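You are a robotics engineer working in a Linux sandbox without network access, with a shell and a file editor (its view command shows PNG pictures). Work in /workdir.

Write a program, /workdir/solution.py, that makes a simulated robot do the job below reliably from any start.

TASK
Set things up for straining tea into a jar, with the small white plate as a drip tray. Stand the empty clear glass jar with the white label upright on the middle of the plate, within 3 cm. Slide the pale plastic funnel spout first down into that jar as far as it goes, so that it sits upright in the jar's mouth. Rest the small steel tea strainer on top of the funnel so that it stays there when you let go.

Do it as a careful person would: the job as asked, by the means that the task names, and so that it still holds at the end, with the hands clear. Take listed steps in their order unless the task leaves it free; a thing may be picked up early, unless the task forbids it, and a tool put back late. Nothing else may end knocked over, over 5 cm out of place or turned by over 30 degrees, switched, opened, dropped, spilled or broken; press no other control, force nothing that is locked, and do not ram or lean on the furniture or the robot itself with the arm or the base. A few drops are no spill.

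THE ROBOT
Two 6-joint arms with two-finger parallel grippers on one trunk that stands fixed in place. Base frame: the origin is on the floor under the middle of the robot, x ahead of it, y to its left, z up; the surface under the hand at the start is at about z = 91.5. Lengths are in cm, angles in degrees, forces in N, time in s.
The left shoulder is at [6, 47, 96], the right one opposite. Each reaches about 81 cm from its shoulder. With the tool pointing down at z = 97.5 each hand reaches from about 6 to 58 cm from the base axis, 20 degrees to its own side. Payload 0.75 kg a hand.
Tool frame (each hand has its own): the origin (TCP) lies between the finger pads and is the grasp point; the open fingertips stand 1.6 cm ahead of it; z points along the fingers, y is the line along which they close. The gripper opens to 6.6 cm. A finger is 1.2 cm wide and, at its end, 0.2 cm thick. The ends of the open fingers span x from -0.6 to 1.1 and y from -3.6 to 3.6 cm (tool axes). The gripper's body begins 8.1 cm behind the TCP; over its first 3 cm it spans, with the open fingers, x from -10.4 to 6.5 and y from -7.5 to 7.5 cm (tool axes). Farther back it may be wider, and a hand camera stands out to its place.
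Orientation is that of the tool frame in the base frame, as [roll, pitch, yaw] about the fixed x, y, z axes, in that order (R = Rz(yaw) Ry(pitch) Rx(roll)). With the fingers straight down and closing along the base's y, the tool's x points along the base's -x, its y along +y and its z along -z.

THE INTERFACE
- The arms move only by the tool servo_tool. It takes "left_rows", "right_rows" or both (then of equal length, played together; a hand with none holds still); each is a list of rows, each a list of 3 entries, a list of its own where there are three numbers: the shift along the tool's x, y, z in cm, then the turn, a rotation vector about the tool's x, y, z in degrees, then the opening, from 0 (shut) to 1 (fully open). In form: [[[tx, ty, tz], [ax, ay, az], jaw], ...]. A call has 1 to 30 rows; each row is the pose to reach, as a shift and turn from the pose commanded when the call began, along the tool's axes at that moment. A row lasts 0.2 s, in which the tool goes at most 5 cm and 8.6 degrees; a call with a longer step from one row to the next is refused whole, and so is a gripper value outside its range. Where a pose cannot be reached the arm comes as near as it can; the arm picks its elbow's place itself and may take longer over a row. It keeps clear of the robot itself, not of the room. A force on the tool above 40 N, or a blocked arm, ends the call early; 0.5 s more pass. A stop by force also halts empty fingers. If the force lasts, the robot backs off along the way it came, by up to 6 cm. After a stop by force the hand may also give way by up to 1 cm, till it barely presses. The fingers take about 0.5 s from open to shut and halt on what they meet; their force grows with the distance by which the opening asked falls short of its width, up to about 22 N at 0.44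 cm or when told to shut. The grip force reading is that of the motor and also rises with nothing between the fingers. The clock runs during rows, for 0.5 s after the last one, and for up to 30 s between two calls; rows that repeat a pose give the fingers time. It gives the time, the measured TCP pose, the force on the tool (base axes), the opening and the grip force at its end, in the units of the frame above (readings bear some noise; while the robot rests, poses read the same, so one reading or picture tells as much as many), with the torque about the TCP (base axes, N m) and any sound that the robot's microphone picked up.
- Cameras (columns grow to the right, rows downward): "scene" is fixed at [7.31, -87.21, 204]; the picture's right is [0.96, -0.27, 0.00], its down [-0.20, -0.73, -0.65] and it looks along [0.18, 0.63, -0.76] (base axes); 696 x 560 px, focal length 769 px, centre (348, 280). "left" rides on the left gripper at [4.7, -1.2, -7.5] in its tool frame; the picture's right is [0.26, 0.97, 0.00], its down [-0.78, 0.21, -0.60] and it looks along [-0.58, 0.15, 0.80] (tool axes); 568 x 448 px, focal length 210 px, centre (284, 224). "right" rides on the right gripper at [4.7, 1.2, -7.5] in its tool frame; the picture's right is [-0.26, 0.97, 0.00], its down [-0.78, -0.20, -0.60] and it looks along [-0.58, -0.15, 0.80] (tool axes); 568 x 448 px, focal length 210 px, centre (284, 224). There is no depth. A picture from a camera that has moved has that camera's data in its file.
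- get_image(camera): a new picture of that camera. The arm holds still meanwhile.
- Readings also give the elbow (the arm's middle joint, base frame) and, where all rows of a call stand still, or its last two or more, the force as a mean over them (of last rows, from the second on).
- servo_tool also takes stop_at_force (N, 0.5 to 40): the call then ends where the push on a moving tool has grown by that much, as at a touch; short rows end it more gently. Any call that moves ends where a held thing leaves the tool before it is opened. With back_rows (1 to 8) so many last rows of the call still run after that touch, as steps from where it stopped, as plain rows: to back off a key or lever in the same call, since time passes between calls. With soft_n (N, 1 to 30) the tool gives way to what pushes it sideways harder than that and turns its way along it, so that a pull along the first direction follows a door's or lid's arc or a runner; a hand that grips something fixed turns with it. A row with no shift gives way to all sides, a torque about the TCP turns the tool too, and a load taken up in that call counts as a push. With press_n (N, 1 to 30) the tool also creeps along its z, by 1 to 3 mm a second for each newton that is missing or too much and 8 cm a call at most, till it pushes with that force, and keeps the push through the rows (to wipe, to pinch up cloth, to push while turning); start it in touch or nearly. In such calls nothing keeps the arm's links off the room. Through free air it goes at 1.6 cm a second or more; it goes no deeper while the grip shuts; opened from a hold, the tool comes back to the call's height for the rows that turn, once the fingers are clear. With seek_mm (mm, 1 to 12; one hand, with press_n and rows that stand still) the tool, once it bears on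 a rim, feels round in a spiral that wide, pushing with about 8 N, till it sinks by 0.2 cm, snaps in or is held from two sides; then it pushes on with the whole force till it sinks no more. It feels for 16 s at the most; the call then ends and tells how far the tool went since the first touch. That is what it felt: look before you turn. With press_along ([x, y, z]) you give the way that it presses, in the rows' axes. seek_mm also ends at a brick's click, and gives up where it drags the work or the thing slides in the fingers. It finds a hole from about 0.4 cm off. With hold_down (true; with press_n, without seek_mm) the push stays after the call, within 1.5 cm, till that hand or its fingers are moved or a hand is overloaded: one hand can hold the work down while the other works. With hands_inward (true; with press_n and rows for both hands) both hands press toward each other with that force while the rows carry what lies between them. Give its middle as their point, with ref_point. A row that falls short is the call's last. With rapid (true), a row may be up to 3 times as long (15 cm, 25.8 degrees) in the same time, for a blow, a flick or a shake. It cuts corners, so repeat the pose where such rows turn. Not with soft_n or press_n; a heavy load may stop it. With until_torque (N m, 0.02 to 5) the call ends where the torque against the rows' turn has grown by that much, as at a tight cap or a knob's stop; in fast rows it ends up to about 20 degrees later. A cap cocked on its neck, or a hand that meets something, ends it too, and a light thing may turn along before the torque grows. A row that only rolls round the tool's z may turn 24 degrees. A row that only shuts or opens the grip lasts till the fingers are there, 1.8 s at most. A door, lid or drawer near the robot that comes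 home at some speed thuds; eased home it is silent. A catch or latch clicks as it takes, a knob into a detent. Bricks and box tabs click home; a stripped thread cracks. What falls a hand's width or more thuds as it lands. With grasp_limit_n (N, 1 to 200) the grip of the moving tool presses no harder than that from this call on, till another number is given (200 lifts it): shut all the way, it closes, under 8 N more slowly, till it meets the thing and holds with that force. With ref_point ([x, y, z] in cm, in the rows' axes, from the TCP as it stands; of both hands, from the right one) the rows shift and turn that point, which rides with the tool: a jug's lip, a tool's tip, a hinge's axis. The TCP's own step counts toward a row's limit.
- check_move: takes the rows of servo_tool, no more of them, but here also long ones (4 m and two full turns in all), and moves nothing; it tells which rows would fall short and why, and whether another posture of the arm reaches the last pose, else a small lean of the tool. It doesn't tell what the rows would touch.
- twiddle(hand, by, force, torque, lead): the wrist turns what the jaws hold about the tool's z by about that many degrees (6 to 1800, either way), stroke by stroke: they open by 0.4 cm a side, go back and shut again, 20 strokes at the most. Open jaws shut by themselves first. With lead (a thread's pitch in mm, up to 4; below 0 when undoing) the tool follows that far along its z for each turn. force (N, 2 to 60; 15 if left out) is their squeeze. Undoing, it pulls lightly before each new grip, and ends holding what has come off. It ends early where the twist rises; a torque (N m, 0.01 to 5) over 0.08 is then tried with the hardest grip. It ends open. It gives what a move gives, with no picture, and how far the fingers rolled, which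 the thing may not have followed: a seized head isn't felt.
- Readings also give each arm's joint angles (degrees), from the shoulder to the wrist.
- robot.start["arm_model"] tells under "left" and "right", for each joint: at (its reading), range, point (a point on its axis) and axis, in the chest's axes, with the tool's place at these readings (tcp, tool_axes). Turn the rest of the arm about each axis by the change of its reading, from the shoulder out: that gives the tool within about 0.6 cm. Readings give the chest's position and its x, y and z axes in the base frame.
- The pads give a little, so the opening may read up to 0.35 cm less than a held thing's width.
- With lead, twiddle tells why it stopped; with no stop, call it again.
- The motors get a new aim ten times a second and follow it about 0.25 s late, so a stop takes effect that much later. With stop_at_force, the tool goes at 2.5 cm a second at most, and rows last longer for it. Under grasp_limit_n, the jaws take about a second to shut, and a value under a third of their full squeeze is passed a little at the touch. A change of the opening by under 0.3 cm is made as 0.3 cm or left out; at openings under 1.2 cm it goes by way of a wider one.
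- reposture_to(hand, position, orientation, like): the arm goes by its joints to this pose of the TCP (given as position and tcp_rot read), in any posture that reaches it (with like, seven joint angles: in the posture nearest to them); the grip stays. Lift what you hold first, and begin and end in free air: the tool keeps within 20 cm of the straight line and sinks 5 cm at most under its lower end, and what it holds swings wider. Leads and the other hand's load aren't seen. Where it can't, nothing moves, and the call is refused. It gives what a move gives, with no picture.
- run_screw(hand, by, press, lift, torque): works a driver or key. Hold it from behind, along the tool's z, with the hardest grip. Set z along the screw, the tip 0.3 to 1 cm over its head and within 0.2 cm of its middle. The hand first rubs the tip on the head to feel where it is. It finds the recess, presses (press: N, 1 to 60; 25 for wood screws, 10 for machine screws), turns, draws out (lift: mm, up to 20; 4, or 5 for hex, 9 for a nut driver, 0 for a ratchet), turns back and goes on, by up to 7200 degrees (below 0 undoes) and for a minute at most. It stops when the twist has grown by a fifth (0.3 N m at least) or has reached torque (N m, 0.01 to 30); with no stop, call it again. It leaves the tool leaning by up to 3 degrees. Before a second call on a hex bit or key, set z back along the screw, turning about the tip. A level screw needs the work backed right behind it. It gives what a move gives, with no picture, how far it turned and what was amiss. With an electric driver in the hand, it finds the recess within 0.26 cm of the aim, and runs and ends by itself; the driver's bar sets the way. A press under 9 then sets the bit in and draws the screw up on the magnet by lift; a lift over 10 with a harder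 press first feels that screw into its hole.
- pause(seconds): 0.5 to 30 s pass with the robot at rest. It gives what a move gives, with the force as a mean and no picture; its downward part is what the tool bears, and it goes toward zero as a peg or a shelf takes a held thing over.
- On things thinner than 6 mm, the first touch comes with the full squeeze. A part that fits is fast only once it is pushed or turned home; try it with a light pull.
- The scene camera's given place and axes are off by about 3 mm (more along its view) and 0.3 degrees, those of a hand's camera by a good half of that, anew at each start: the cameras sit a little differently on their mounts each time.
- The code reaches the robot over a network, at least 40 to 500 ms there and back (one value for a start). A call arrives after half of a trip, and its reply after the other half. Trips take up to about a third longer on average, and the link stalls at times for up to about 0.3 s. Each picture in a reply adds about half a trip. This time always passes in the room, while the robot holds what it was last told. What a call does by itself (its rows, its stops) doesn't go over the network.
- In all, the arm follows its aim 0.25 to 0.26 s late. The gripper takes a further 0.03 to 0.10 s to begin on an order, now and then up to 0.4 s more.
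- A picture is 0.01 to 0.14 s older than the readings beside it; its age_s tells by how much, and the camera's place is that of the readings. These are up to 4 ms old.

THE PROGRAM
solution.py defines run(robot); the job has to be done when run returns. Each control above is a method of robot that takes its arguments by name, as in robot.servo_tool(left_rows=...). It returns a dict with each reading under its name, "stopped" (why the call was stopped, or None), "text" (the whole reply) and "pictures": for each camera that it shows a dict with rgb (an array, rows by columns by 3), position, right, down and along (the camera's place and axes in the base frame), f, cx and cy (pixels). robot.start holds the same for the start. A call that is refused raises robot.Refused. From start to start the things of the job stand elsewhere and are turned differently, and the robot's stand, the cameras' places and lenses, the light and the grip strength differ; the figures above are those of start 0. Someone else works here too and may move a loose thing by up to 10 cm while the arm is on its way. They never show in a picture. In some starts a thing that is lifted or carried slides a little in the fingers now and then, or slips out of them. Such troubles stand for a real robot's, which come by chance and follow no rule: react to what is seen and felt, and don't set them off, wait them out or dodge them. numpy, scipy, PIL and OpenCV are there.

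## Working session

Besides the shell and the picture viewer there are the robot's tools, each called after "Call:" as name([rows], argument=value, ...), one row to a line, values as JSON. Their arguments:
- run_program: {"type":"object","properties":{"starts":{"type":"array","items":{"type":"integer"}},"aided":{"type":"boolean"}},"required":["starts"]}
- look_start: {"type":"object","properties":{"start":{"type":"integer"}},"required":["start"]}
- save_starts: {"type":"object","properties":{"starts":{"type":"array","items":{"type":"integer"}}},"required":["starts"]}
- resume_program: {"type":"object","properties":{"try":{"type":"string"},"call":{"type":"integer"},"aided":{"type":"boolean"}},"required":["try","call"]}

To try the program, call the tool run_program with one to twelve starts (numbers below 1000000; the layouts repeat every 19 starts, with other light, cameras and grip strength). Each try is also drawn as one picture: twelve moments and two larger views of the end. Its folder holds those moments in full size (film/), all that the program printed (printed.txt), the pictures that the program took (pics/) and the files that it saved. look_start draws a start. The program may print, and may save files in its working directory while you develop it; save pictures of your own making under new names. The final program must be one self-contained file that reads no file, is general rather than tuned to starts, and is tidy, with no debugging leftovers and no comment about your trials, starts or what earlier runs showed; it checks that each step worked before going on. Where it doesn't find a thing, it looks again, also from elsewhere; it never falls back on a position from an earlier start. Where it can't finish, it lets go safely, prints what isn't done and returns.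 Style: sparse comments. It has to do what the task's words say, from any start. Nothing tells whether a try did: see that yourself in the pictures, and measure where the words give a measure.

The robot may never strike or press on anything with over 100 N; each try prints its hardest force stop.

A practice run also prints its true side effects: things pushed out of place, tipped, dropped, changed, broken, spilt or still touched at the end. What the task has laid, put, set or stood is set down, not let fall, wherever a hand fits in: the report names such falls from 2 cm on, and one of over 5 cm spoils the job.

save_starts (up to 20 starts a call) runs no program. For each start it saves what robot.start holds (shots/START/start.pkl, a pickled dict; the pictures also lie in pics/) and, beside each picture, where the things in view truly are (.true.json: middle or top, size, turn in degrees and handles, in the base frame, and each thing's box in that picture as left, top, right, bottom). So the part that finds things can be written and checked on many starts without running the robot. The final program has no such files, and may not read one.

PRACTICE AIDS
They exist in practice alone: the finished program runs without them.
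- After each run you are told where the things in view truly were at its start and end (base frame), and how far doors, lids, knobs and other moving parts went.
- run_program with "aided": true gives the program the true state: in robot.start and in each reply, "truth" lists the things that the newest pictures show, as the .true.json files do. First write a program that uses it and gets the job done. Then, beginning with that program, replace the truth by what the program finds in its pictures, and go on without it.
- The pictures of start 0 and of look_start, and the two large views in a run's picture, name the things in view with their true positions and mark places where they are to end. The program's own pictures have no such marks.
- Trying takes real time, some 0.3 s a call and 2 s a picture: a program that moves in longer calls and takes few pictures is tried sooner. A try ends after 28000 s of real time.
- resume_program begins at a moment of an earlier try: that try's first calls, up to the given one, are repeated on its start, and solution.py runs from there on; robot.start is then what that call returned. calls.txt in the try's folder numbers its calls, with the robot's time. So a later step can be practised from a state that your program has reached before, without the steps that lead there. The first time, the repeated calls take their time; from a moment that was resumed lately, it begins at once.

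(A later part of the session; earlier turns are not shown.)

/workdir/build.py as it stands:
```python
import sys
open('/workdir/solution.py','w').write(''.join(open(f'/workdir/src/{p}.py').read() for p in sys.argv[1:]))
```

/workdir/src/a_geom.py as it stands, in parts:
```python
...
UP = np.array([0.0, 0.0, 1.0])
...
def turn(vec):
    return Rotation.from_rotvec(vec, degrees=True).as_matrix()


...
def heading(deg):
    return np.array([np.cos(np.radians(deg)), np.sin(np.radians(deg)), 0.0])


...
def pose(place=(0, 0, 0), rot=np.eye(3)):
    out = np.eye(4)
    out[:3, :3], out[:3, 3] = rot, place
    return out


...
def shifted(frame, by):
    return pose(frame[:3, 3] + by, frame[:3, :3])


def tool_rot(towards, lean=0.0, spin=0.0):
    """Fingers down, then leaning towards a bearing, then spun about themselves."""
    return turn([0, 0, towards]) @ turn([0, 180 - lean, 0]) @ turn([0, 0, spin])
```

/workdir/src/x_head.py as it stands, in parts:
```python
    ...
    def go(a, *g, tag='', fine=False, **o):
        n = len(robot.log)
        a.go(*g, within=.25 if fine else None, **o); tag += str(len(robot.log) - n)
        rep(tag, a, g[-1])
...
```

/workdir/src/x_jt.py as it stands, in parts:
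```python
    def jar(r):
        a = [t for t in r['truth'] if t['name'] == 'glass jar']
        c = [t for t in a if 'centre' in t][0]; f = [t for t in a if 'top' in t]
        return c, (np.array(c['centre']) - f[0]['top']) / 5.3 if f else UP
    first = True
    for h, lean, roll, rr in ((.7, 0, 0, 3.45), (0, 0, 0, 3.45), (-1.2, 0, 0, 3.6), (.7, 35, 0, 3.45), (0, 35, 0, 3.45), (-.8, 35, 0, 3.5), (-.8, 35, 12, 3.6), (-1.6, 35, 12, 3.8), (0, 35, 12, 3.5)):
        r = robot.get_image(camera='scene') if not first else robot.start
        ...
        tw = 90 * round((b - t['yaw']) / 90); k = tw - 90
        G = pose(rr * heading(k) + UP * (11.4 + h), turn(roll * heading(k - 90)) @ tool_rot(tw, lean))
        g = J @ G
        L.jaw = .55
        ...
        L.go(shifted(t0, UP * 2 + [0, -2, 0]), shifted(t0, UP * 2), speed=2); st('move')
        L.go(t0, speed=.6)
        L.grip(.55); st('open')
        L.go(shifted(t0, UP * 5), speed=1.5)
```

```bash
cd /workdir; grep -E "TEST|\*|reg" $(ls -d runs/* | tail -1)/log.txt | cut -c1-170
```

```text
  reg 99 [-1.07  0.43  1.2   0.05  0.66  0.5 ]
TEST 0.7 0 0 z out [ 0.  0. -1.]
   * shut jar rel [ 0.82 -0.07  0.  ] up(out,tan) [0. 0.] 0 -6.0 open 0.32
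   * lift jar rel [ 0.82 -0.07  2.4 ] up(out,tan) [-1.07 -0.17] 1 -6.0 open 0.32
   * move jar rel [0.81 0.03 1.5 ] up(out,tan) [-0.17  1.07] 1 -7.0 open 0.32
   * open jar rel [0.9  0.04 0.  ] up(out,tan) [0. 0.] 0 -7.0 open 3.61
  reg 88 [-1.06  0.46  1.26 -0.01  0.6   0.47]
TEST 0 0 0 z out [ 0.  0. -1.]
   * shut jar rel [-0.29 -0.14  0.8 ] up(out,tan) [11.93  0.38] 13 -6.0 open 0.38
   * lift jar rel [-0.19 -0.12  3.3 ] up(out,tan) [12.07 -0.7 ] 12 -6.0 open 0.38
   * move jar rel [-0.09 -0.11  2.1 ] up(out,tan) [13.01  0.51] 13 -6.0 open 0.39
   * open jar rel [-1.28 -0.26  0.1 ] up(out,tan) [2.15 0.26] 2 -4.0 open 3.6
  reg 79 [-1.07  0.38  1.36 -0.05  0.62  0.44]
TEST -1.2 0 0 z out [ 0.  0. -1.]
   * shut jar rel [-0.28 -0.23  0.8 ] up(out,tan) [12.9   1.36] 14 -5.0 open 0.43
   * lift jar rel [-0.18 -0.22  2.8 ] up(out,tan) [14.09  0.39] 14 -5.0 open 0.43
   * move jar rel [-0.07 -0.31  2.6 ] up(out,tan) [13.98  1.47] 14 -5.0 open 0.43
   * open jar rel [-1.2  -0.03  0.2 ] up(out,tan) [ 3.34 -0.74] 3 -10.0 open 3.64
  reg 45 [-2.    0.57  0.99 -0.33  0.75  0.43]
TEST 0.7 35 0 z out [ 0.    0.57 -0.82]
   * shut jar rel [0.62 0.52 0.1 ] up(out,tan) [2.13 0.38] 2 -18.0 open 0.39
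   * lift jar rel [0.74 0.43 1.7 ] up(out,tan) [ 2.32 -0.69] 2 -18.0 open 0.39
   * move jar rel [0.72 0.53 1.8 ] up(out,tan) [2.13 0.38] 2 -17.0 open 0.38
   * open jar rel [0.52 0.5  0.  ] up(out,tan) [0. 0.] 0 -18.0 open 3.58
  reg 53 [-2.06  0.64  1.02 -0.29  0.8   0.43]
TEST 0 35 0 z out [ 0.    0.57 -0.82]
   * shut jar rel [-0.34  0.41  0.7 ] up(out,tan) [12.98 -1.47] 13 -23.0 open 0.48
   * lift jar rel [-0.34  0.41  2.1 ] up(out,tan) [13.67 -0.1 ] 14 -23.0 open 0.48
   * move jar rel [-0.19  0.25  2.5 ] up(out,tan) [12.98 -1.47] 13 -23.0 open 0.48
   * open jar rel [-1.45  0.58  0.2 ] up(out,tan) [ 3.75 -1.05] 4 -23.0 open 3.6
  reg 44 [-1.93  0.57  1.22 -0.36  0.85  0.52]
TEST -0.8 35 0 z out [ 0.    0.57 -0.82]
   * shut jar rel [-0.64  0.7   1.2 ] up(out,tan) [18.22 -3.72] 19 -30.0 open 0.43
   * lift jar rel [-0.55  0.74  2.5 ] up(out,tan) [17.78 -2.73] 19 -30.0 open 0.43
   * move jar rel [-0.69  0.57  3.1 ] up(out,tan) [17.24 -4.16] 19 -30.0 open 0.43
   * open jar rel [-1.34  1.04  0.7 ] up(out,tan) [13.06 -0.1 ] 14 -30.0 open 3.63
```

```bash
cd /workdir; python3 - <<'E'
s=open('/workdir/src/x_jt.py').read()
s=s.replace("((.7, 0, 0, 3.45), (0, 0, 0, 3.45), (-1.2, 0, 0, 3.6), (.7, 35, 0, 3.45), (0, 35, 0, 3.45), (-.8, 35, 0, 3.5), (-.8, 35, 12, 3.6), (-1.6, 35, 12, 3.8), (0, 35, 12, 3.5))","((-.5, 0, 13, 3.5), (-.5, 20, 13, 3.5), (0, 35, 13, 3.5), (-.5, 35, 13, 3.5), (-1, 35, 13, 3.6), (-1.6, 35, 13, 3.7), (-2.4, 35, 13, 3.8), (-.5, 50, 13, 3.5), (-1.2, 50, 13, 3.6), (.4, 35, 13, 3.5))")
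s=s.replace("G = pose(rr * heading(k) + UP * (11.4 + h), turn(roll * heading(k - 90)) @ tool_rot(tw, lean))","G = pose(rr * heading(k) + UP * (11.4 + h) - .9 * np.sin(np.radians(lean)) * heading(tw), turn(roll * heading(k - 90)) @ tool_rot(tw, lean))")
s=s.replace("g = J @ G","g = shifted(J @ G, np.array([0, .5, 0]))")
s=s.replace("        L.go(t0, speed=.6)\n","        c, up = jar(L.reply); back = np.r_[np.array([41, 17.5]) - c['centre'][:2], 0]\n        t0 = shifted(t0, back); L.go(shifted(t0, UP * 2), t0, speed=.6)\n")
open('/workdir/src/x_jt.py','w').write(s)
E
python3 build.py a_geom b_arm c_view x_rec x_head x_jt
```

```text
(no output)
```

Call:
run_program(starts=[0], aided=true)

```text
start 0: the program ran to its end; ended at 172 s after 120 calls; force stops 2, the hardest at 46 N; side effects: none; picture: runs/007_start0/film.png
truly, at the start (base frame, cm): glass jar middle [42.1, 18.6, 96.7], turned -9.0 degrees; side plate middle [36.0, 0.0, 92.0], turned -90.0 degrees; funnel middle [41.0, -18.0, 99.0], turned -90.0 degrees; glass jar top [42.1, 18.6, 91.4], turned -9.0 degrees; tea strainer middle [29.4, 23.7, 93.4], turned 95.0 degrees; blender plug middle [51.2, 5.7, 92.7], turned -58.0 degrees; tumbler middle [41.0, -18.0, 95.6], turned -90.0 degrees; scouring sponge middle [48.0, 31.0, 92.4]; tomato middle [55.4, 27.4, 95.4], turned 110.0 degrees; cooling rack middle [62.8, -64.7, 95.7], turned -90.0 degrees; tomato middle [65.7, 14.0, 112.0], turned 61.0 degrees; rye loaf middle [65.0, -64.6, 103.0]; tomato middle [66.0, 20.2, 112.2], turned 9.0 degrees; apricot middle [54.3, 31.6, 94.9], turned -90.0 degrees; lime middle [59.6, 21.2, 96.0], turned -89.0 degrees; enamel pan middle [63.1, -56.7, 94.9], turned 88.0 degrees
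truly, at the end (base frame, cm): glass jar middle [41.1, 16.7, 96.7], turned -26.0 degrees; side plate middle [36.0, 0.0, 92.0], turned -90.0 degrees; funnel middle [41.0, -18.0, 99.0], turned -90.0 degrees; glass jar top [41.1, 16.7, 91.4], turned -26.0 degrees; tea strainer middle [29.4, 23.7, 93.4], turned 95.0 degrees; blender plug middle [51.2, 5.7, 92.7], turned -58.0 degrees; tomato middle [55.4, 27.4, 95.4], turned 110.0 degrees; scouring sponge middle [48.0, 31.0, 92.4]; lime middle [59.6, 21.2, 96.0], turned -89.0 degrees; apricot middle [54.3, 31.6, 94.9], turned -90.0 degrees; courgette middle [63.1, 13.2, 95.0], turned -90.0 degrees; tomato middle [65.7, 14.0, 112.0], turned 61.0 degrees; tomato middle [66.0, 20.2, 112.2], turned 9.0 degrees; rear left ring knob middle [26.4, -59.6, 81.2], turned to 0.0 degrees (shut 0.0, open 180.0); front right ring knob middle [26.4, -52.4, 81.2], turned to 0.0 degrees (shut 0.0, open 180.0); rear right ring knob middle [26.4, -66.8, 81.2], turned to 0.0 degrees (shut 0.0, open 180.0)
truly, parts that move: cutlery drawer slides from 0 (shut) to 370 (open) mm: 0 at the start, 0 to 0 on the way, 0 at the end; rear left ring knob turns from 0 (shut) to 180 (open) degrees: 0 at the start, 0 to 0 on the way, 0 at the end; front right ring knob turns from 0 (shut) to 180 (open) degrees: 0 at the start, 0 to 0 on the way, 0 at the end; rear right ring knob turns from 0 (shut) to 180 (open) degrees: 0 at the start, 0 to 0 on the way, 0 at the end
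```

```bash
cd /workdir; grep -E "TEST|\* (shut|move|open)" $(ls -d runs/* | tail -1)/log.txt | cut -c1-170
```

```text
TEST -0.5 0 13 z out [ 0.22  0.   -0.97]
   * shut jar rel [0.  0.  0.4] up(out,tan) [4.27 0.68] 4 -9.0 open 0.36
   * move jar rel [0.1  0.02 2.4 ] up(out,tan) [4.27 0.68] 4 -9.0 open 0.36
   * open jar rel [ 0.86 -0.98  0.  ] up(out,tan) [0. 0.] 0 -9.0 open 3.66
TEST -0.5 20 13 z out [ 0.21  0.34 -0.92]
   * shut jar rel [ 0.  -0.   0.3] up(out,tan) [ 4.44 -0.39] 4 -9.0 open 0.38
   * move jar rel [ 0.02 -0.1   1.8 ] up(out,tan) [5.34 0.85] 5 -8.0 open 0.38
   * open jar rel [0.07 0.21 0.  ] up(out,tan) [0. 0.] 0 -9.0 open 3.67
TEST 0 35 13 z out [ 0.18  0.57 -0.8 ]
   * shut jar rel [ 0.41 -0.04  0.1 ] up(out,tan) [1.07 0.17] 1 -9.0 open 0.42
   * move jar rel [ 0.53 -0.12  1.9 ] up(out,tan) [0. 0.] 0 -9.0 open 0.42
   * open jar rel [0.27 0.24 0.  ] up(out,tan) [0. 0.] 0 -9.0 open 3.61
TEST -0.5 35 13 z out [ 0.18  0.57 -0.8 ]
   * shut jar rel [ 0.24 -0.27  0.3 ] up(out,tan) [ 2.47 -1.8 ] 4 -9.0 open 0.42
   * move jar rel [ 0.26 -0.36  1.6 ] up(out,tan) [ 4.78 -2.53] 5 -9.0 open 0.42
   * open jar rel [-0.38 -0.16  0.1 ] up(out,tan) [-0.73 -2.3 ] 2 -9.0 open 3.58
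TEST -1 35 13 z out [ 0.18  0.57 -0.8 ]
   * shut jar rel [ 0.18 -0.48  0.3 ] up(out,tan) [ 2.64 -2.87] 4 -7.0 open 0.43
   * move jar rel [-0.04 -0.41  1.  ] up(out,tan) [ 5.85 -2.36] 6 -8.0 open 0.4
   * open jar rel [ 0.05 -0.3   0.2 ] up(out,tan) [0. 0.] 3 -9.0 open 3.58
TEST -1.6 35 13 z out [ 0.18  0.57 -0.8 ]
   * shut jar rel [ 0.35 -0.24  0.2 ] up(out,tan) [ 3.57 -1.57] 4 -9.0 open 0.43
   * move jar rel [ 0.61 -0.6   0.2 ] up(out,tan) [ 3.57 -1.57] 4 -10.0 open 0.4
   * open jar rel [-1.08 -0.19  0.3 ] up(out,tan) [-2.44 -4.82] 5 -11.0 open 3.46
TEST -2.4 35 13 z out [ 0.18  0.57 -0.8 ]
   * shut jar rel [0.57 0.22 0.2 ] up(out,tan) [ 2.34 -0.61] 3 -15.0 open 0.46
   * move jar rel [0.5  0.52 2.  ] up(out,tan) [ 1.51 -1.89] 3 -18.0 open 0.45
   * open jar rel [ 0.81 -0.44  0.1 ] up(out,tan) [-1.06 -0.22] 1 -18.0 open 3.61
TEST -0.5 50 13 z out [ 0.14  0.77 -0.63]
   * shut jar rel [ 0.19 -0.25  0.2 ] up(out,tan) [0. 0.] 4 -16.0 open 0.6
   * move jar rel [ 1.2  -0.14  0.3 ] up(out,tan) [-5.14 -1.67] 5 -20.0 open 0.46
   * open jar rel [ 0.56 -0.76  0.7 ] up(out,tan) [-9.97 -7.79] 12 -19.0 open 3.55
TEST -1.2 50 13 z out [ 0.14  0.77 -0.63]
   * shut jar rel [0.69 0.16 0.  ] up(out,tan) [-1.4   0.62] 0 -22.0 open 0.46
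   * move jar rel [1.72 0.55 1.2 ] up(out,tan) [-12.26  -1.23] 12 -25.0 open 0.34
   * open jar rel [-0.74  0.25  0.2 ] up(out,tan) [-3.42 -0.15] 3 -25.0 open 3.67
TEST 0.4 35 13 z out [ 0.18  0.57 -0.8 ]
   * shut jar rel [0.18 0.08 0.1 ] up(out,tan) [0. 0.] 1 -25.0 open 0.49
   * move jar rel [0.85 0.07 1.5 ] up(out,tan) [-7.25  0.2 ] 7 -26.0 open 0.39
   * open jar rel [-0.5  -0.12  0.  ] up(out,tan) [0. 0.] 0 -26.0 open 3.58
```

```bash
cd /workdir; python3 - <<'E'
import pickle
log=pickle.load(open('runs/007_start0/log.pkl','rb'))
for i,(n,a,r) in enumerate(log):
    if n=='servo_tool' and (r['stopped'] or 60<i<75 or 92<i<112):
        j=[t for t in r['truth'] if t['name']=='glass jar' and 'centre' in t]
        print(i,len(a.get('left_rows',[])),r['left_position'],r['left_ft_force'],r['left_opening'],(j[0]['centre'],j[0]['tilt']) if j else '',r['stopped'], [l for l in r['text'].split('\n') if not l.startswith(('left','right','chest','time'))])
E
```

```text
61 5 [40.65, 13.7, 106.06] [0.6, -2.6, -6.9] 3.61 ([41.5, 17.6, 96.7], 0) None []
63 2 [40.75, 13.73, 105.41] [10.5, -15.2, 4.7] 3.61 ([41.5, 17.6, 96.7], 0) None []
65 8 [41.07, 13.78, 101.58] [5.0, -5.8, 17.5] 3.55 ([41.4, 17.6, 96.7], 0) None []
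66 3 [40.98, 13.77, 101.47] [0.0, 3.3, 21.4] 3.52 ([41.3, 17.7, 96.8], 1) None []
67 3 [40.92, 13.87, 101.43] [0.1, 5.4, 29.2] 3.46 ([41.3, 17.7, 96.8], 2) None []
68 3 [40.85, 13.79, 101.42] [-3.6, 10.8, 35.1] 3.49 ([41.2, 17.7, 96.8], 2) None []
69 3 [40.9, 13.81, 101.34] [-3.6, 9.2, 34.6] 0.43 ([41.2, 17.3, 96.9], 4) None []
70 4 [40.71, 13.67, 101.29] [-2.7, 8.8, 0.6] 0.4 ([41.1, 17.3, 97.0], 4) None []
71 5 [40.39, 13.52, 101.28] [11.3, -14.7, 4.7] 0.4 ([40.8, 17.1, 96.9], 4) None []
72 9 [40.99, 14.43, 101.28] [2.6, -6.2, 19.0] 0.4 ([41.5, 18.1, 97.0], 5) None []
73 3 [40.99, 14.31, 101.48] [-1.5, -2.7, 13.4] 3.46 ([41.5, 18.7, 97.0], 5) None []
74 5 [41.2, 14.47, 105.17] [0.4, 0.6, -10.0] 3.6 ([41.8, 18.3, 96.7], 0) None []
79 4 [41.22, 14.24, 101.53] [-3.3, 4.0, -2.8] 3.55 ([41.8, 18.4, 96.8], 1) stopped in row 4 (left hand): the force on the tool passed its limit at 40 N (the readings are from after the stop); the commanded pose is now the measured one ['stops so far: 1, the hardest at 40 N', 'stopped in row 4 (left hand): the force on the tool passed its limit at 40 N (the readings are from after the stop); the commanded pose is now the measured one']
93 3 [39.95, 14.11, 102.46] [-4.2, 10.0, 33.3] 0.6 ([40.9, 17.4, 96.9], 4) None ['stops so far: 1, the hardest at 40 N']
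94 4 [39.97, 14.2, 102.47] [-2.2, 8.4, 3.1] 0.6 ([41.0, 17.3, 96.8], 2) None ['stops so far: 1, the hardest at 40 N']
95 5 [39.67, 13.82, 102.91] [8.1, -14.9, 6.8] 0.46 ([40.7, 16.4, 97.0], 5) None ['stops so far: 1, the hardest at 40 N']
96 9 [39.91, 14.65, 103.24] [1.2, -10.9, 21.3] 0.43 ([40.8, 16.8, 97.2], 8) None ['stops so far: 1, the hardest at 40 N']
97 3 [40.06, 15.19, 102.43] [0.3, -3.6, 16.5] 3.55 ([40.3, 17.2, 97.4], 12) None ['stops so far: 1, the hardest at 40 N']
98 5 [40.48, 15.74, 105.07] [0.9, 0.2, -10.5] 3.63 ([40.7, 15.9, 96.7], 0) None ['stops so far: 1, the hardest at 40 N']
100 3 [39.26, 12.64, 106.15] [-8.2, 11.1, -4.5] 3.63 ([40.7, 15.9, 96.7], 0) None ['stops so far: 1, the hardest at 40 N']
102 8 [39.42, 12.36, 102.74] [-0.7, -4.0, 21.7] 3.57 ([40.7, 15.9, 96.7], 0) None ['stops so far: 1, the hardest at 40 N']
103 3 [39.4, 12.4, 102.73] [1.5, 4.4, 28.6] 3.52 ([40.7, 15.9, 96.7], 0) None ['stops so far: 1, the hardest at 40 N']
104 3 [39.39, 12.31, 102.76] [-0.8, 3.0, -1.0] 3.61 ([40.7, 15.9, 96.7], 0) stopped in row 3 (left hand): the force on the tool passed its limit at 46 N (the readings are from after the stop); the commanded pose is now the measured one ['stops so far: 2, the hardest at 46 N', 'stopped in row 3 (left hand): the force on the tool passed its limit at 46 N (the readings are from after the stop); the commanded pose is now the measured one']
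105 3 [39.44, 12.3, 102.82] [0.4, 0.0, 0.9] 0.46 ([40.6, 15.2, 96.7], 0) None ['stops so far: 2, the hardest at 46 N']
106 4 [39.49, 12.44, 103.94] [1.4, 0.8, -12.5] 0.34 ([40.5, 14.3, 97.3], 10) None ['stops so far: 2, the hardest at 46 N']
107 5 [39.47, 12.41, 104.54] [10.1, -15.9, 1.3] 0.34 ([40.6, 14.1, 97.9], 12) None ['stops so far: 2, the hardest at 46 N']
108 11 [40.06, 15.73, 103.99] [0.1, -3.1, 9.0] 0.34 ([41.2, 17.4, 97.3], 12) None ['stops so far: 2, the hardest at 46 N']
109 3 [40.08, 15.8, 103.64] [-0.3, -1.3, 5.8] 3.67 ([41.2, 16.5, 96.9], 3) None ['stops so far: 2, the hardest at 46 N']
110 4 [39.74, 15.66, 107.08] [-0.7, -0.6, -8.2] 3.64 ([41.0, 16.2, 96.7], 0) None ['stops so far: 2, the hardest at 46 N']
```

```bash
cd /workdir && ls && ls src runs && cat src/a_geom.py src/b_arm.py
```

```text
__pycache__
build.py
crops.py
dev.py
mont.py
pics
pnp.py
runs
shots
solution.py
src
start0
summ.py
t_fric.py
t_reg.py
t_shape.py
t_shape2.py
runs:
002_start0
003_start0
003_start13
004_start2
005_start2
006_start0
007_start0

src:
a_geom.py
b_arm.py
c_view.py
x_aided.py
x_collect.py
x_head.py
x_jt.py
x_rec.py
import cv2
import numpy as np
from scipy.optimize import least_squares
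from scipy.spatial.transform import Rotation

UP = np.array([0.0, 0.0, 1.0])


def unit(v):
    return np.asarray(v, float) / np.linalg.norm(v)


def turn(vec):
    return Rotation.from_rotvec(vec, degrees=True).as_matrix()


def turn_of(rot):
    return Rotation.from_matrix(rot).as_rotvec(degrees=True)


def heading(deg):
    return np.array([np.cos(np.radians(deg)), np.sin(np.radians(deg)), 0.0])


def bearing(v):
    return np.degrees(np.arctan2(v[1], v[0]))


def wrap(deg, period=360):
    return (deg + period / 2) % period - period / 2


def swing(a, b):
    """Smallest rotation vector that takes direction a to b."""
    axis = np.cross(a, b)
    size = np.linalg.norm(axis)
    return axis / max(size, 1e-9) * np.degrees(np.arctan2(size, np.dot(a, b)))


def pose(place=(0, 0, 0), rot=np.eye(3)):
    out = np.eye(4)
    out[:3, :3], out[:3, 3] = rot, place
    return out


def inverse(frame):
    return pose(-frame[:3, :3].T @ frame[:3, 3], frame[:3, :3].T)


def apply(frame, points):
    return np.asarray(points, float) @ frame[:3, :3].T + frame[:3, 3]


def shifted(frame, by):
    return pose(frame[:3, 3] + by, frame[:3, :3])


def tool_rot(towards, lean=0.0, spin=0.0):
    """Fingers down, then leaning towards a bearing, then spun about themselves."""
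    return turn([0, 0, towards]) @ turn([0, 180 - lean, 0]) @ turn([0, 0, spin])


class Arm:
    """One arm. Poses are true ones: the error of its readings, found by its camera, is allowed for."""

    FRICTION_LAG = np.array([0.15, 0.75, 0.55, 0.1, 0.25, 0.1])

    def __init__(self, robot, side):
        self.robot, self.side = robot, side
        model = robot.start["arm_model"][side]
        points = np.array(model["point"])
        self.shoulder = points[1] + robot.start["chest position"]
        self.upper = np.linalg.norm(points[3] - points[1])
        self.fore = np.linalg.norm(points[5] - points[3])
        self.hand = np.linalg.norm(model["tcp"] - points[5])
        self.jaw, self.error, self.lag = 1.0, np.zeros(6), np.zeros(6)
        self.take(robot.start)

    def take(self, reply):
        rot = Rotation.from_euler("xyz", reply[self.side + "_tcp_rot"], degrees=True)
        self.read = pose(reply[self.side + "_position"], rot.as_matrix())
        self.opening = reply[self.side + "_opening"]
        self.reply = reply

    @property
    def tool(self):
        return nudged(self.read, self.error, self.read[:3, 3])

    def as_read(self, tool):
        return nudged(tool, -self.error, tool[:3, 3])

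    def to_wrist(self, tool):
        return tool[:3, 3] - self.hand * tool[:3, 2] - self.shoulder

    def joints(self, tool):
        to_wrist = self.to_wrist(tool)
        span = min(np.linalg.norm(to_wrist), self.upper + self.fore - 0.01)
        rise = np.degrees(np.arctan2(np.hypot(*to_wrist[:2]), to_wrist[2]))
        upper = rise - np.degrees(np.arccos((span ** 2 + self.upper ** 2 - self.fore ** 2) / (2 * span * self.upper)))
        fore = rise + np.degrees(np.arccos((span ** 2 + self.fore ** 2 - self.upper ** 2) / (2 * span * self.fore)))
        local = turn([0, -fore, 0]) @ turn([0, 0, -bearing(to_wrist)]) @ tool[:3, :3]
        bend = np.degrees(np.arccos(np.clip(local[2, 2], -1, 1)))
        return np.array([bearing(to_wrist), upper, fore - upper, bearing(local[:, 2]), bend, bearing(local[2] * [-1, 1, 0])])

    def links(self, joints):
        """The elbow's and the wrist's place, and the tool's pose."""
        rot = turn(UP * joints[0]) @ turn([0, joints[1], 0])
        elbow = self.shoulder + self.upper * rot[:, 2]
        rot = rot @ turn([0, joints[2], 0])
        wrist = elbow + self.fore * rot[:, 2]
        rot = rot @ turn(UP * joints[3]) @ turn([0, joints[4], 0]) @ turn(UP * joints[5])
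        return elbow, wrist, pose(wrist + self.hand * rot[:, 2], rot)

    def slack(self, tool):
        """How far a pose is from the nearest limit, roughly in cm; below zero it is out of reach."""
        tool = self.as_read(tool)
        _, _, elbow, roll, bend, spin = self.joints(tool)
        spare = self.upper + self.fore - 0.8 - np.linalg.norm(self.to_wrist(tool))
        return min(spare, min(135 - elbow, 124 - bend, bend - 18, 171 - abs(spin), 120 - abs(roll)) / 4)

    def between(self, start, goal, speed):
        """Poses along a straight line, turning about the vertical the way that the wrist allows."""
        change = goal[:3, :3] @ start[:3, :3].T
        tip = swing(change.T @ UP, UP)
        yaw = turn_of(change @ turn(tip).T)[2]
        shift = goal[:3, 3] - start[:3, 3]
        options = []
        for angle in (yaw, yaw - np.copysign(360, yaw)):
            count = int(max(np.linalg.norm(shift) / speed, (abs(angle) + np.linalg.norm(tip)) / min(3 * speed, 6))) + 1
            path = [pose(start[:3, 3] + shift * t, turn(UP * angle * t) @ turn(tip * t) @ start[:3, :3])
                    for t in np.arange(1, count + 1) / count]
            jump = np.abs(np.diff([self.joints(self.as_read(p))[5] for p in [start] + path])).max()
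            if jump < 90:
                return path
            options.append((jump, path))
        return min(options, key=lambda option: option[0])[1]

    def play(self, path, **options):
        """Follows the poses, leading each joint by what friction holds it back."""
        last = self.joints(self.read)
        base, lag, aims = self.read, self.lag, []
        for tool in path:
            tool = self.as_read(tool)
            now = self.joints(tool)
            lag = np.clip(lag + np.clip(3 * wrap(now - last), -0.8, 0.8), -self.FRICTION_LAG, self.FRICTION_LAG)
            aims.append(self.links(now + lag - self.lag)[2] @ inverse(self.links(now)[2]) @ tool)
            last = now
        for first in range(0, len(aims), 30):
            steps = [inverse(base) @ aim for aim in aims[first:first + 30]]
            rows = [[s[:3, 3].tolist(), turn_of(s[:3, :3]).tolist(), float(self.jaw)] for s in steps]
            self.take(self.robot.servo_tool(**{self.side + "_rows": rows}, **options))
            if self.reply["stopped"]:
                self.lag = np.zeros(6)
                return False
            base = base @ steps[-1]
        self.lag = np.clip(lag + wrap(last - self.joints(self.read)), -self.FRICTION_LAG, self.FRICTION_LAG)
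        return True

    def go(self, *goals, speed=3.0, within=None, **options):
        path, last = [], self.tool
        for goal in goals:
            path += self.between(last, goal, speed)
            last = goal
        done = self.play(path + [last], **options)
        for _ in range(3):
            if not done or within is None or np.linalg.norm((self.tool - last)[:3, 3]) < within:
                break
            done = self.play(self.between(self.tool, last, min(speed, 1.0)) + [last], **options)
        return done

    def grip(self, jaw, **options):
        self.jaw = jaw
        return self.play([self.tool] * 3, **options)
```

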